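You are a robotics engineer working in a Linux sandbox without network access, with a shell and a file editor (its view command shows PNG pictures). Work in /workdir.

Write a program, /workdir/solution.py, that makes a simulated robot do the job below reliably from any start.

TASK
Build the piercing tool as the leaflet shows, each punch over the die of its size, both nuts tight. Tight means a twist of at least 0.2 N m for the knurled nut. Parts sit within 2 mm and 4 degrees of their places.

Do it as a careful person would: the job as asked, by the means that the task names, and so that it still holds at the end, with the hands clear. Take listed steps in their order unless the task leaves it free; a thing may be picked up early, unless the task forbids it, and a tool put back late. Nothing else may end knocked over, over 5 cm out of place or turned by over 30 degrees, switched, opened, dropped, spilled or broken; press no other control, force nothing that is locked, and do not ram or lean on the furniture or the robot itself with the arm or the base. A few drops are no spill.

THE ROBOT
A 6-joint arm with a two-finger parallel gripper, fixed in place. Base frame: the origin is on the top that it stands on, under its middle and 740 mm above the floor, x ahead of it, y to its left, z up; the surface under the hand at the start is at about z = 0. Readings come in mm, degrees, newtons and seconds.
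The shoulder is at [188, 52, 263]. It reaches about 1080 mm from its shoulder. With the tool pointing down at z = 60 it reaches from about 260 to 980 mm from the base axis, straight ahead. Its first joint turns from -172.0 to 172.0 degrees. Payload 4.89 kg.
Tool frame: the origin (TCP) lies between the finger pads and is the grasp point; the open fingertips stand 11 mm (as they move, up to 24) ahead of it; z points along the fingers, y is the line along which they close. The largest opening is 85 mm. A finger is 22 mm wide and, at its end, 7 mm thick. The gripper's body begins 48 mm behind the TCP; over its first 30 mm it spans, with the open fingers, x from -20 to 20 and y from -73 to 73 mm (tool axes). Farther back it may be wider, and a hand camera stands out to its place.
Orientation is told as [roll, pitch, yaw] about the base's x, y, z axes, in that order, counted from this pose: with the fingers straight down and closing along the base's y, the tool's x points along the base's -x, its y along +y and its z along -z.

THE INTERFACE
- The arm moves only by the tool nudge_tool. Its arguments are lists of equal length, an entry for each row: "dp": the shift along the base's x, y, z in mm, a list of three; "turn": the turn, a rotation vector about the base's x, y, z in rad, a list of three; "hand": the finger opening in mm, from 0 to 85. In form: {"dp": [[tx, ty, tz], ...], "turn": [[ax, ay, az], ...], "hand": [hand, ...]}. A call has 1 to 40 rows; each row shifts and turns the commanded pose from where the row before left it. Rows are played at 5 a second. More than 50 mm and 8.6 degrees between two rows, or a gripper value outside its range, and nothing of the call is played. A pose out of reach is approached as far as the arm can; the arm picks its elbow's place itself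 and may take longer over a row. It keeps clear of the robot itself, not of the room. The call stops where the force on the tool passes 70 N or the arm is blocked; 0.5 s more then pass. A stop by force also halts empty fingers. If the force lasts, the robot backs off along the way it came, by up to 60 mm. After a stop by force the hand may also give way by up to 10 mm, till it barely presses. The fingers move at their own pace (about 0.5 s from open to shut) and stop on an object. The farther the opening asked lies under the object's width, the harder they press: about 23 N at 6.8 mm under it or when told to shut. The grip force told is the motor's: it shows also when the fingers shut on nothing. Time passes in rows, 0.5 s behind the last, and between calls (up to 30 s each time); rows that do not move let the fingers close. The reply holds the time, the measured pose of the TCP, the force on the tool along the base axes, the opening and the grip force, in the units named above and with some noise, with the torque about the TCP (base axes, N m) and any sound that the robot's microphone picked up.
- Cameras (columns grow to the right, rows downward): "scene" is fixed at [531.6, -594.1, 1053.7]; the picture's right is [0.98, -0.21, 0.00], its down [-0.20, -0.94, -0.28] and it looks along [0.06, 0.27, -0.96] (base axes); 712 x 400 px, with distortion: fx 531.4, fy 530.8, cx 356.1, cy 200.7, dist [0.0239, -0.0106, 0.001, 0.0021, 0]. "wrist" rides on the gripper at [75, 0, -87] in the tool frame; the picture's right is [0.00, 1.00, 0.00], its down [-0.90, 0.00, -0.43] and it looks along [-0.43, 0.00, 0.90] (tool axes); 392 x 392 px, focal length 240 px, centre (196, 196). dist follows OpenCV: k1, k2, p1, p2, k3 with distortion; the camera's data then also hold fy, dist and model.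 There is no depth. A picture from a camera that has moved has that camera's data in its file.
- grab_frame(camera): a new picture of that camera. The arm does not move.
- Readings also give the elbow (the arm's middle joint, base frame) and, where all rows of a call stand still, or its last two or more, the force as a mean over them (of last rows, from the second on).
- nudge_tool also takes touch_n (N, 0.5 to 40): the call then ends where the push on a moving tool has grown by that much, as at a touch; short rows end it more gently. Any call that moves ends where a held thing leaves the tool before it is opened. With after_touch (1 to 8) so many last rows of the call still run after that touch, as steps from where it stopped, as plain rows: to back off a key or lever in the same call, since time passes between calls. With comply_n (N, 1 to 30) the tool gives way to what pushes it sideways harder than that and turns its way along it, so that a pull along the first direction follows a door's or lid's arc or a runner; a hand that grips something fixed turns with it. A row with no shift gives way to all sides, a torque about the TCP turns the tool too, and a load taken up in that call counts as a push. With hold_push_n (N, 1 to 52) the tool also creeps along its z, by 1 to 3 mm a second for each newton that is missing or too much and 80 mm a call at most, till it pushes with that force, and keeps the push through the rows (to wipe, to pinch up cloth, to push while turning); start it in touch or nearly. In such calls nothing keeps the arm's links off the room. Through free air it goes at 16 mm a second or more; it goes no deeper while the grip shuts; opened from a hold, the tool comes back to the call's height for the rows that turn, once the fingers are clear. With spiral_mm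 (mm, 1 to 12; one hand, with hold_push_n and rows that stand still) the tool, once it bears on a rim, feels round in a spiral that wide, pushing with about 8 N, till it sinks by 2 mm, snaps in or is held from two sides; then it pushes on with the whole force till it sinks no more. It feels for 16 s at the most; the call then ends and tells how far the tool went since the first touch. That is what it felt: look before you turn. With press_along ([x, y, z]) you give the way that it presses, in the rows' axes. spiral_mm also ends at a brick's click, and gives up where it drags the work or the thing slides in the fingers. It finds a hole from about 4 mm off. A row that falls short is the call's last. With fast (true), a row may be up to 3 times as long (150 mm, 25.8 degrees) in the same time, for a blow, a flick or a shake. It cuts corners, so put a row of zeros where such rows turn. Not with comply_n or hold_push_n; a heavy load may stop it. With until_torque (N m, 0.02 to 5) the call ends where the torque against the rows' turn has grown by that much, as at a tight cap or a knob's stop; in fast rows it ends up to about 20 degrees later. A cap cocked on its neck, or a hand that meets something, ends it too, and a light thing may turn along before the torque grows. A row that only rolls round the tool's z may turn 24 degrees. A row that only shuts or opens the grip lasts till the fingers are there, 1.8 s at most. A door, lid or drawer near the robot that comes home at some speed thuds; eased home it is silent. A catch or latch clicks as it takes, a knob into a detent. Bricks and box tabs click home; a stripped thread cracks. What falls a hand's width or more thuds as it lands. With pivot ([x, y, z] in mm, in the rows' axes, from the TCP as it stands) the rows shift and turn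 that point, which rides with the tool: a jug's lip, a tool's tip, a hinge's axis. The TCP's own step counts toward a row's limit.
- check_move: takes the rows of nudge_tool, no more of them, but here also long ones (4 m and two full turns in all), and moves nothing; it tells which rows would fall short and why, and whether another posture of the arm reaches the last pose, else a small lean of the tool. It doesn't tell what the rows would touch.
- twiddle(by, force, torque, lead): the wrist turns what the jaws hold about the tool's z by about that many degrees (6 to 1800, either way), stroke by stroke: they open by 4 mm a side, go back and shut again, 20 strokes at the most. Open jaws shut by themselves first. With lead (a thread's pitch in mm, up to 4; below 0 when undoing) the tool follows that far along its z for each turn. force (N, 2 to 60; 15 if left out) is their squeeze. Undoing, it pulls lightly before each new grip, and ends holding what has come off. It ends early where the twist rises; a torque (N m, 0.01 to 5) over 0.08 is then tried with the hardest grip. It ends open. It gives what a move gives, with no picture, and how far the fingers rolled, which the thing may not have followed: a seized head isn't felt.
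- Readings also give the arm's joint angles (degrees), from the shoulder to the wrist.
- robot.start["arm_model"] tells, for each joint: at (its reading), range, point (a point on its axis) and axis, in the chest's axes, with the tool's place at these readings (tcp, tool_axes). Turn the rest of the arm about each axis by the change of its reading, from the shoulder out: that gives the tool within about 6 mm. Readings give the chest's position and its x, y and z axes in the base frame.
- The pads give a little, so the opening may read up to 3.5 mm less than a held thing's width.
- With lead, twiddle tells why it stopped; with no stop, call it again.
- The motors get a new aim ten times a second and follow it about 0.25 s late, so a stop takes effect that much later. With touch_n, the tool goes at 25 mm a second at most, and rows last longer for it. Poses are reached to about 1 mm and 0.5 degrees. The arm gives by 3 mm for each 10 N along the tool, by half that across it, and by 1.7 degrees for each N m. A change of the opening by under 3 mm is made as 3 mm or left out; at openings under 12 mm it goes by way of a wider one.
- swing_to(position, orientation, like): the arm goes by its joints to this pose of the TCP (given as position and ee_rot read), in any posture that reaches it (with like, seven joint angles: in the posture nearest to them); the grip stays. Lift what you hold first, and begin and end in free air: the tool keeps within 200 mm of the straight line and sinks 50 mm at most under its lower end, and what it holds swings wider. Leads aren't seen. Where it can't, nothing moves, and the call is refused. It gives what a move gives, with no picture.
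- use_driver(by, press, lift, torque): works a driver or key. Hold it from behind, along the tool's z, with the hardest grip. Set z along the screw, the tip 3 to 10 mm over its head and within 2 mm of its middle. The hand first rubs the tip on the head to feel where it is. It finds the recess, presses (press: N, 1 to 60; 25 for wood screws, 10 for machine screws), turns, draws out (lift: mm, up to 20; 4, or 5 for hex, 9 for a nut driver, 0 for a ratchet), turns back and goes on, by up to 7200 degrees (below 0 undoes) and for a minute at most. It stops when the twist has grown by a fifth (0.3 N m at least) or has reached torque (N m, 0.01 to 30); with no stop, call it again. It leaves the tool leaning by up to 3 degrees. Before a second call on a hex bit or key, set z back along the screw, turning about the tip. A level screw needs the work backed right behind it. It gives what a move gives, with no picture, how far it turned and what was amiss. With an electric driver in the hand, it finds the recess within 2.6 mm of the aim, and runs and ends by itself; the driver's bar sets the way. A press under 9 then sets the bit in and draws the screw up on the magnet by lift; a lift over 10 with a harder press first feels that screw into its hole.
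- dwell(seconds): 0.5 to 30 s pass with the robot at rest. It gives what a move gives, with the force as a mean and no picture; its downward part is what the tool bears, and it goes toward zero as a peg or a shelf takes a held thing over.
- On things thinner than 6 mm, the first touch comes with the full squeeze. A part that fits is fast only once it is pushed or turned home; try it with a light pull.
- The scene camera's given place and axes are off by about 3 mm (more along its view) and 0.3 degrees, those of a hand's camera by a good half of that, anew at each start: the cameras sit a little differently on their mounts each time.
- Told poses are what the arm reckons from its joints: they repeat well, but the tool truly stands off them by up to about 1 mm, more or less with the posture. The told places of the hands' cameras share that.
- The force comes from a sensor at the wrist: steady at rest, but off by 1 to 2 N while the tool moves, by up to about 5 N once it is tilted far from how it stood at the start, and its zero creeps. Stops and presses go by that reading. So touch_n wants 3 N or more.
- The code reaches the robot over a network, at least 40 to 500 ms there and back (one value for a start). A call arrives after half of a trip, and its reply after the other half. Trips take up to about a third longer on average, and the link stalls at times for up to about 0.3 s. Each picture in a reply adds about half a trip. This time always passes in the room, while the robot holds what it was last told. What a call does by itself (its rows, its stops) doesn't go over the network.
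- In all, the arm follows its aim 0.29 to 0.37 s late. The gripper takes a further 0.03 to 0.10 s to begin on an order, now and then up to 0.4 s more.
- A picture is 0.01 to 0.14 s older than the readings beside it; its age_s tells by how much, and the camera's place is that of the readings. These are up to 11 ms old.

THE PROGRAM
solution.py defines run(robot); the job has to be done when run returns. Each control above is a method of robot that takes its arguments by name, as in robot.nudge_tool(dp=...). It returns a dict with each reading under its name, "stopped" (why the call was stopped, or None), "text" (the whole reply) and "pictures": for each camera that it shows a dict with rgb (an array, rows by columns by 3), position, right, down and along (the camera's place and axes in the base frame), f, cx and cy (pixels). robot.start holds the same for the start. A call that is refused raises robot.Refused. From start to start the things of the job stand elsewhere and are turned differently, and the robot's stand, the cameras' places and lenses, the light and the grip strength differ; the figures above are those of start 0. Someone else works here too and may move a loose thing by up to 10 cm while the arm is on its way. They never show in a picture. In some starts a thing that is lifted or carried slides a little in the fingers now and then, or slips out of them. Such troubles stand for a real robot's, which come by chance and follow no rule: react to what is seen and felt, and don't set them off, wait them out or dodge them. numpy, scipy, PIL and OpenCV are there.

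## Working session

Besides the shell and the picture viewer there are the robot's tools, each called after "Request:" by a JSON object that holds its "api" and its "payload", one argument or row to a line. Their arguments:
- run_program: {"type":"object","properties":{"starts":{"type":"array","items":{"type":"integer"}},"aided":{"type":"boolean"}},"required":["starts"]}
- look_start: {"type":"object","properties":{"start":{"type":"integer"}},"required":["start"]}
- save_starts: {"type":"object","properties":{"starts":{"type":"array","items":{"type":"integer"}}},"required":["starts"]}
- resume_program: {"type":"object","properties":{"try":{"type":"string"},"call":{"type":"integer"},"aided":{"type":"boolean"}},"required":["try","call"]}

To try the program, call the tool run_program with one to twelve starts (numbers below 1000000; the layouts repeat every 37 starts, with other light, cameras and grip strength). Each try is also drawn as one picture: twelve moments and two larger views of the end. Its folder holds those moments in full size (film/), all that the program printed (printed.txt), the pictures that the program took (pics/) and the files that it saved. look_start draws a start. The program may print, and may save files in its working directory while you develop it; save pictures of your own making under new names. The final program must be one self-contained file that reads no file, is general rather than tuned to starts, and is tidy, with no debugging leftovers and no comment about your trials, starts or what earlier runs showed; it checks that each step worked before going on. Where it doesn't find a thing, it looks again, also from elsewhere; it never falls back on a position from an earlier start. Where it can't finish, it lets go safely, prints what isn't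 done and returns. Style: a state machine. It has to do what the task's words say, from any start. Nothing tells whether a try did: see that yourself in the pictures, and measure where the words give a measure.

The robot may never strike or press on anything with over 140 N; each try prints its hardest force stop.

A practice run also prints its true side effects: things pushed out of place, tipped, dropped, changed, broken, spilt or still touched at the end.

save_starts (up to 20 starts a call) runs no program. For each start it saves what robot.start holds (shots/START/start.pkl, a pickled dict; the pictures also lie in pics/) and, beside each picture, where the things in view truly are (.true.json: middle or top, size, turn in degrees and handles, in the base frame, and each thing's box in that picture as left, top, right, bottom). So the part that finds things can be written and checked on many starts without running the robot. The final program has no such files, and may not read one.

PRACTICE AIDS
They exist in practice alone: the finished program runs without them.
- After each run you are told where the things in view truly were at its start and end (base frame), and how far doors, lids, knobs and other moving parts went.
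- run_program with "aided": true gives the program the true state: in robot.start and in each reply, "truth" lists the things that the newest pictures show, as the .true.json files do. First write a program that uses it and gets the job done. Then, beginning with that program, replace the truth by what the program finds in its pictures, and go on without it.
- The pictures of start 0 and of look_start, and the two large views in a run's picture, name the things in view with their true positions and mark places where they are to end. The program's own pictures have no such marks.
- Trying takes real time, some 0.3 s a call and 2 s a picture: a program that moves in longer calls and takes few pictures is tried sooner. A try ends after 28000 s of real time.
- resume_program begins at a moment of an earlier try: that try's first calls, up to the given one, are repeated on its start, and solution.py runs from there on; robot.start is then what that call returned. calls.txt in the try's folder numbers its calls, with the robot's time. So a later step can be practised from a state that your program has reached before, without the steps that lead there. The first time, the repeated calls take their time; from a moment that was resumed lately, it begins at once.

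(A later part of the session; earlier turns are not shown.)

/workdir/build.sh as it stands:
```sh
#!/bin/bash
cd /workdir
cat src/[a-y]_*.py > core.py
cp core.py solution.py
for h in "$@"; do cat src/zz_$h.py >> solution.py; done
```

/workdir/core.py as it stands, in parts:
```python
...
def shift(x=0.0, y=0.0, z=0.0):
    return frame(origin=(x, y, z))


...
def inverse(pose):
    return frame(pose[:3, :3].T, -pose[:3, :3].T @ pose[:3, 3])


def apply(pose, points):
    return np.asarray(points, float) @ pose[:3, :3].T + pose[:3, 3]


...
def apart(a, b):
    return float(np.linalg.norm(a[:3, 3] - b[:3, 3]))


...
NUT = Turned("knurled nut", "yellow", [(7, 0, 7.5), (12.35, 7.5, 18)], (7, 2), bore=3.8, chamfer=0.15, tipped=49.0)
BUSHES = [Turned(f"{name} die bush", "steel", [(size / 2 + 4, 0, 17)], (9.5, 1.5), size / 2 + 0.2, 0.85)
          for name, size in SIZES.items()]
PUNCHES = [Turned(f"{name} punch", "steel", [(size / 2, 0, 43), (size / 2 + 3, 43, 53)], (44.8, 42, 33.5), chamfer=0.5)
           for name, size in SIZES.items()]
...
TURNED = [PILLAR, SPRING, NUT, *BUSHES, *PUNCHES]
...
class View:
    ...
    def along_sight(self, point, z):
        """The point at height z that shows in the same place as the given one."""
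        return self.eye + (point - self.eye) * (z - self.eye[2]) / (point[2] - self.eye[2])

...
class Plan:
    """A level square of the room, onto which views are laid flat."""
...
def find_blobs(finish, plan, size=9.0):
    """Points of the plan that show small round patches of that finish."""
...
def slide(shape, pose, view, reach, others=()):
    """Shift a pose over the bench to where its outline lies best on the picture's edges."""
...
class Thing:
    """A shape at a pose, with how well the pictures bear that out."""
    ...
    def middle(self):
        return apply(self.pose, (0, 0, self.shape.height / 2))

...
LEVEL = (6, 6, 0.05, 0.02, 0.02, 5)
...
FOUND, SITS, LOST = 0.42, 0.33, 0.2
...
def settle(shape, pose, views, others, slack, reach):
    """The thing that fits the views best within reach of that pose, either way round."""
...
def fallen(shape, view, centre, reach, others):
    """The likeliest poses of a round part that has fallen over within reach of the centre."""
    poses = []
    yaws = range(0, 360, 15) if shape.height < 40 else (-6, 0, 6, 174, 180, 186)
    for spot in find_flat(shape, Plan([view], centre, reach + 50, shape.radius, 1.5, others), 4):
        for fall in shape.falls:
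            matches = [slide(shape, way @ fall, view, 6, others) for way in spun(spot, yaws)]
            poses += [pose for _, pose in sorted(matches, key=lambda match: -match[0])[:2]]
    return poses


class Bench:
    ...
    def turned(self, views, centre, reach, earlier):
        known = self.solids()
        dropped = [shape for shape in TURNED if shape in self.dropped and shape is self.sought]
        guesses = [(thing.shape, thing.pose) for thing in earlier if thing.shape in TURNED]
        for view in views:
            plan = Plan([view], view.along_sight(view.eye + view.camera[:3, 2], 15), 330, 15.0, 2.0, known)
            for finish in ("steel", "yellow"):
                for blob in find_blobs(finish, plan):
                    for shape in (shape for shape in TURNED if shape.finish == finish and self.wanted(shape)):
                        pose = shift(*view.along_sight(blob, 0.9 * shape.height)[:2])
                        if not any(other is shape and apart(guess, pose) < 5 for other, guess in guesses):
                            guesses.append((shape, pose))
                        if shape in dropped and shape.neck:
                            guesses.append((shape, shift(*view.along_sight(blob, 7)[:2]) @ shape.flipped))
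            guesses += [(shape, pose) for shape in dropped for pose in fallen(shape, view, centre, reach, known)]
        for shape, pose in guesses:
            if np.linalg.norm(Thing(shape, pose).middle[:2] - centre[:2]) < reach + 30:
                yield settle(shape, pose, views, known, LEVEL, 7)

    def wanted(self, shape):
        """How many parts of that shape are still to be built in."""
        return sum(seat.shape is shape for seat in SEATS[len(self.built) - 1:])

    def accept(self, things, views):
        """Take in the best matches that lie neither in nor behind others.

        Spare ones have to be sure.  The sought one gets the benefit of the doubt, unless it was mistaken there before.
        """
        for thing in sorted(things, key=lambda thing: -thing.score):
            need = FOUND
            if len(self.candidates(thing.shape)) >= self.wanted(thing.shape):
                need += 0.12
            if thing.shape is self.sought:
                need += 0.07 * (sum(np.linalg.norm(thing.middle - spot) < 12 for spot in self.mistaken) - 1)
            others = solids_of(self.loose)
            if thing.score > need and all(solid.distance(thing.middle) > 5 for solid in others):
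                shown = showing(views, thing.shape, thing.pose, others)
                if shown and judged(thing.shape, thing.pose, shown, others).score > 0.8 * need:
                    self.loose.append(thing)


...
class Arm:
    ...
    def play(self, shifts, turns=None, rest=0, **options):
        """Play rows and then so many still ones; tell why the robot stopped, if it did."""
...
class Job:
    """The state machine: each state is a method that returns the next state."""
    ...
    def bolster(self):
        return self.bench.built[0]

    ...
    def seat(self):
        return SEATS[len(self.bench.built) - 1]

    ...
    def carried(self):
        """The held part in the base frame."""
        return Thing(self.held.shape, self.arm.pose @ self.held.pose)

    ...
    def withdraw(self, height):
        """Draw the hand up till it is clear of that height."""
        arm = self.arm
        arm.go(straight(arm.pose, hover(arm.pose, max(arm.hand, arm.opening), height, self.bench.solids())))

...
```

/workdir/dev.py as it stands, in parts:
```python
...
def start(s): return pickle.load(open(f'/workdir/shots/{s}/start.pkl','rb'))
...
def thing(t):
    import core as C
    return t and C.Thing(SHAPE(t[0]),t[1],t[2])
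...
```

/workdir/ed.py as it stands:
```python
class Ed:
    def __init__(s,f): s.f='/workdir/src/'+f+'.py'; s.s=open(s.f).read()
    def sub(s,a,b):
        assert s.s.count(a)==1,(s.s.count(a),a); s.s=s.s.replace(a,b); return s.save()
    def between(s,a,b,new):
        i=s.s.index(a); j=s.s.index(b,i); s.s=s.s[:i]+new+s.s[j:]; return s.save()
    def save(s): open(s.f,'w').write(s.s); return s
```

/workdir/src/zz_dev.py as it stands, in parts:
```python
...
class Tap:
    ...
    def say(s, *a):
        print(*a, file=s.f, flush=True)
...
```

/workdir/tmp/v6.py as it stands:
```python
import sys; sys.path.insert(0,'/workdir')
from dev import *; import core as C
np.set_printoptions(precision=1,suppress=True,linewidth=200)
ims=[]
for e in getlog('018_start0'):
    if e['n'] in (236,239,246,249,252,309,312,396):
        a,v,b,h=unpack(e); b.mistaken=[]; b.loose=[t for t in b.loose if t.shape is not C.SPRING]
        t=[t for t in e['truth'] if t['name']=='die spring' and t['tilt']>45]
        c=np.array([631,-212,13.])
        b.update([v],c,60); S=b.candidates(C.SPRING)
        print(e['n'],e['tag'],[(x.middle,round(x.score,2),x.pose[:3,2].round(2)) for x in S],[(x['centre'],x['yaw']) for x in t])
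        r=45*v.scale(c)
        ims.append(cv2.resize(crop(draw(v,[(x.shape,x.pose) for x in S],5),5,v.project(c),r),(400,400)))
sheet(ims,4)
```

```bash
cd /workdir; cat > src/zz_quick.py <<'E'

def _rd(self):
    return self.next_part
_rd.__name__ = 'run_down'; Job.run_down = _rd
def _ti(self):
    return self.finish
_ti.__name__ = 'tighten'; Job.tighten = _ti
E
cat > src/zz_drop.py <<'E'

# test harness: lets go of the part now and then while it is carried, to exercise the recovery
import random
DROP_P = {True: 0.15, False: 0.35}
_carry = Job.carry
def carry(self, places, offsets):
    tap = self.arm.robot; key = len(self.bench.built)
    if 'rng' not in tap.__dict__: tap.rng = random.Random(int(sum(tap.start['position']) * 10) + int(tap.start['pictures']['scene']['rgb'].sum())); tap.done = set()
    first = key not in tap.done; tap.done.add(key)
    if not (first and tap.tag == 'aim' and tap.rng.random() < DROP_P[isinstance(self.held.shape, Plate)]):
        return _carry(self, places, offsets)
    arm = self.arm; play = arm.play
    def dropping(shifts, turns=None, rest=0, **k):
        del arm.play
        n = tap.rng.randint(1, max(len(shifts) - 1, 1)); hand = arm.hand
        hands = [float(hand)] * n + [self.held.shape.width + 4.0] * 2
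        rows = [[float(v) for v in r] for r in (list(shifts) + [[0, 0, 0]] * 2)[:n + 2]]; tr = [[float(v) for v in r] for r in (list(turns) + [[0, 0, 0]] * 2)[:n + 2]]
        arm.reading = tap.nudge_tool(dp=rows[-40:], turn=tr[-40:], hand=hands[-40:])
        arm.play([], rest=3)
        tap.say(f"  DROP {self.held.shape.name} row {n}/{len(shifts)} at {apply(inverse(self.bolster.pose), self.carried.middle)}")
        return 'the held thing left the tool (test)'
    arm.play = dropping
    try: _carry(self, places, offsets)
    finally: arm.__dict__.pop('play', None)
Job.carry = carry
_recover = Job.recover
def recover(self):
    tap = self.arm.robot
    if self.setbacks >= 11 and not self.held and self.resume in (self.approach, self.check) and self.seat.shape in (*BUSHES, *PUNCHES, NUT):
        tap.say('  SKIP', self.seat.shape.name); print('SKIP', self.seat.shape.name)
        self.withdraw(120)
        self.bench.built.append(Thing(self.seat.shape, self.seat_pose)); self.spots = []
        return self.next_part
    return _recover(self)
Job.recover = recover
E
./build.sh dev quick drop; python3 -c "import solution"
```

```text
(no output)
```

```bash
cd /workdir; python3 tmp/v6.py
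```

```text
236 search [(array([ 630.9, -212.7,   13.3]), 0.53, array([ 0.2,  1. , -0. ]))] [([631.0, -212.0, 13.0], 170.0)]
239 sight [] [([631.0, -212.0, 13.0], 170.0)]
246 search [(array([ 630.8, -213.8,   13.3]), 0.42, array([-0.2, -1. , -0. ]))] [([631.0, -212.0, 13.0], 170.0)]
249 search [(array([ 630.5, -212.9,   13.3]), 0.41, array([-0.2, -1. , -0. ]))] [([631.0, -212.0, 13.0], 170.0)]
252 search [(array([ 630.5, -213.2,   13.3]), 0.47, array([-0.2, -1. ,  0. ]))] [([631.0, -212.0, 13.0], 170.0)]
309 search [(array([ 630.5, -212.7,   13.3]), 0.49, array([ 0.3,  1. , -0. ]))] [([631.0, -212.0, 13.0], 170.0)]
312 sight [(array([ 631.6, -209.5,   13.3]), 0.4, array([0., 1., 0.]))] [([631.0, -212.0, 13.0], 170.0)]
396 search [(array([ 630.1, -219.4,   13.3]), 0.48, array([-0.1, -1. ,  0. ]))] [([631.0, -212.0, 13.0], 170.0)]
```

View /workdir/tmp/m1.png

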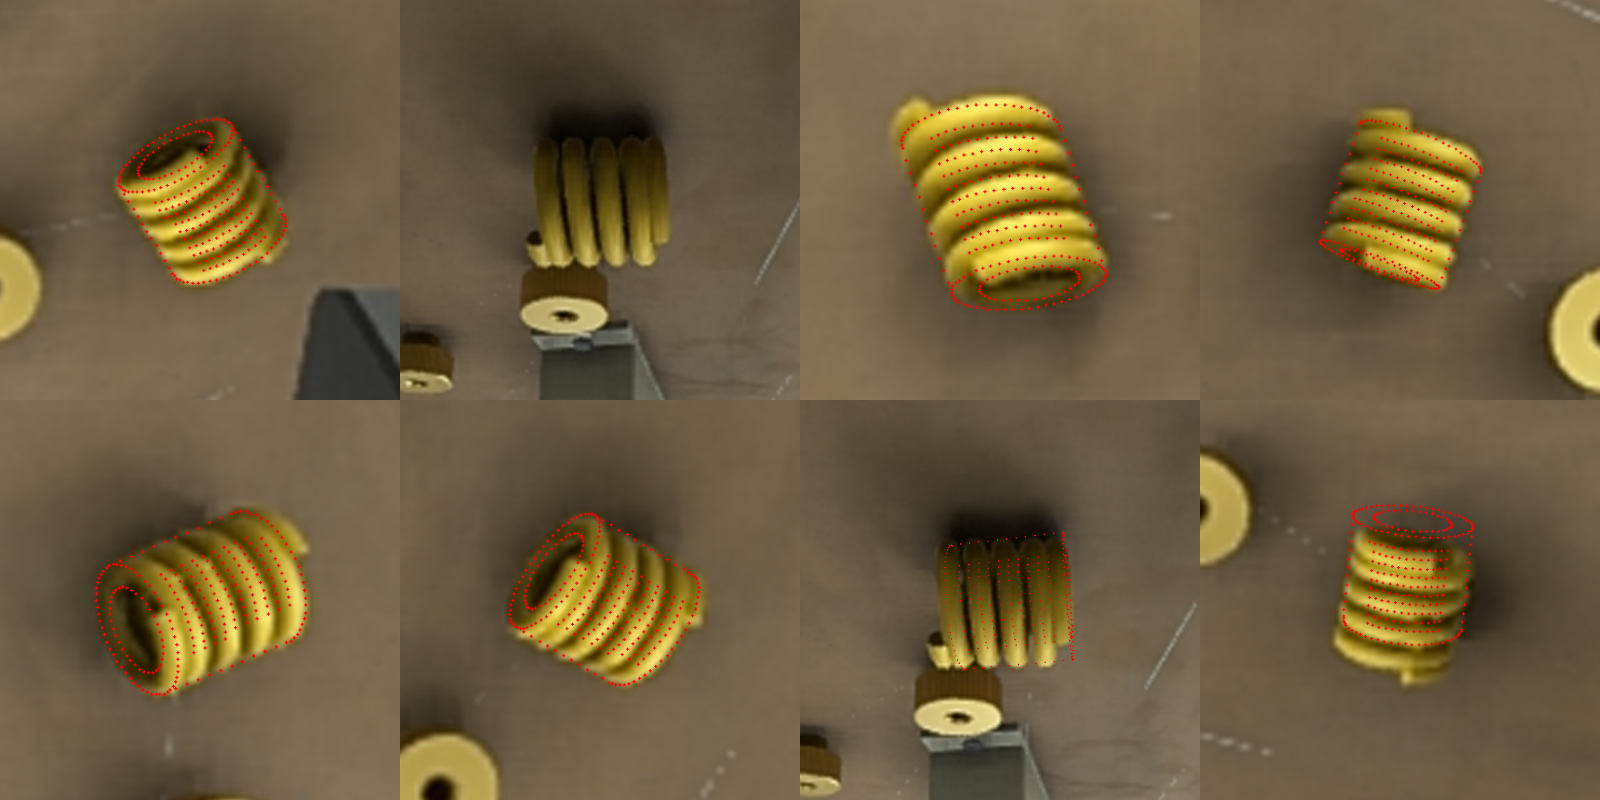

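```bash
cd /workdir; python3 - <<'E'
from ed import Ed
e=Ed('c_bench')
e.between('''        guesses = [(thing.shape, thing.pose) for thing in earlier if thing.shape in TURNED]''','''    def wanted(self, shape):''','''        guesses = [(thing.shape, thing.pose) for thing in earlier if thing.shape in TURNED]
        lying = []
        for view in views:
            plan = Plan([view], view.along_sight(view.eye + view.camera[:3, 2], 15), 330, 15.0, 2.0, known)
            for finish in ("steel", "yellow"):
                for blob in find_blobs(finish, plan):
                    for shape in (shape for shape in TURNED if shape.finish == finish and self.wanted(shape)):
                        pose = shift(*view.along_sight(blob, 0.9 * shape.height)[:2])
                        if not any(other is shape and apart(guess, pose) < 5 for other, guess in guesses):
                            guesses.append((shape, pose))
                        if shape in dropped and shape.neck:
                            guesses.append((shape, shift(*view.along_sight(blob, 7)[:2]) @ shape.flipped))
            lying += [(shape, pose) for shape in dropped for pose in fallen(shape, view, centre, reach, known)]
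        for shape, pose in guesses + lying:
            if np.linalg.norm(Thing(shape, pose).middle[:2] - centre[:2]) < reach + 30:
                yield settle(shape, pose, views, known, LEVEL, 7 if abs(pose[2, 2]) > 0.9 else 2)

''')
e.sub("matches = [slide(shape, way @ fall, view, 6, others)","matches = [slide(shape, way @ fall, view, 4, others)")
e.sub("            need = FOUND\n","            need = FOUND - 0.1 * isinstance(thing.shape, Coil)\n")
E
./build.sh dev; python3 tmp/v6.py; cat t_lying2.py; python3 t_lying2.py 2>&1 | tail -30
```

```text
236 search [(array([ 631. , -212.5,   13.3]), 0.54, array([ 0.2,  1. , -0. ]))] [([631.0, -212.0, 13.0], 170.0)]
239 sight [(array([ 630.4, -209.8,   13.3]), 0.42, array([ 0.1,  1. , -0. ]))] [([631.0, -212.0, 13.0], 170.0)]
246 search [(array([ 632.1, -209.1,   13.3]), 0.38, array([-0.3, -1. , -0. ]))] [([631.0, -212.0, 13.0], 170.0)]
249 search [(array([ 630.5, -212.9,   13.3]), 0.41, array([0.2, 1. , 0. ]))] [([631.0, -212.0, 13.0], 170.0)]
252 search [(array([ 630.5, -213.7,   13.3]), 0.46, array([-0.2, -1. , -0. ]))] [([631.0, -212.0, 13.0], 170.0)]
309 search [(array([ 630.5, -212.6,   13.3]), 0.49, array([ 0.3,  1. , -0. ]))] [([631.0, -212.0, 13.0], 170.0)]
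312 sight [(array([ 630.6, -209.4,   13.3]), 0.4, array([0., 1., 0.]))] [([631.0, -212.0, 13.0], 170.0)]
396 search [(array([ 632.5, -209.2,   13.3]), 0.41, array([ 0.3,  1. , -0. ]))] [([631.0, -212.0, 13.0], 170.0)]
from dev import *
from core import *
import time
np.set_printoptions(precision=1,suppress=True,linewidth=200)
ims=[]
for run,name in (('014_start0','large die bush'),('014_start20','large punch')):
    k=0
    for e in getlog(run):
        T=[t for t in e['truth'] or [] if t['name']==name and t['tilt']>60 and t['centre'][2]<20]
        if T and e['cam']=='wrist':
            a,v,b,h=unpack(e); c=np.array(T[0]['centre']); sh=SHAPE(name)
            if v.sees(c[None])[0] and k<6:
                k+=1; t0=time.time()
                b.loose=[t for t in b.loose if t.shape is not sh]
                b.update([v],c+(10,10,0),100,sh)
                cs=b.candidates(sh)
                print(run,e['n'],e['tag'],T[0]['centre'],T[0]['tilt'],T[0]['yaw'],round(v.scale(c),2),[(x.middle,round(angle(x.pose[:3,2],UP)),round(x.score,2)) for x in cs],round(time.time()-t0,1))
                ims.append(crop(draw(v,[(x.shape,x.pose) for x in b.loose],3),3,v.project(c),50))
sheet(ims,6)
Traceback (most recent call last):
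  File "/workdir/t_lying2.py", line 15, in <module>
    b.update([v],c+(10,10,0),100,sh)
    ~~~~~~~~^^^^^^^^^^^^^^^^^^^^^^^^
TypeError: Bench.update() takes 4 positional arguments but 5 were given
```

```bash
cd /workdir; ./build.sh dev quick drop; python3 -c "import solution"
```

```text
(no output)
```

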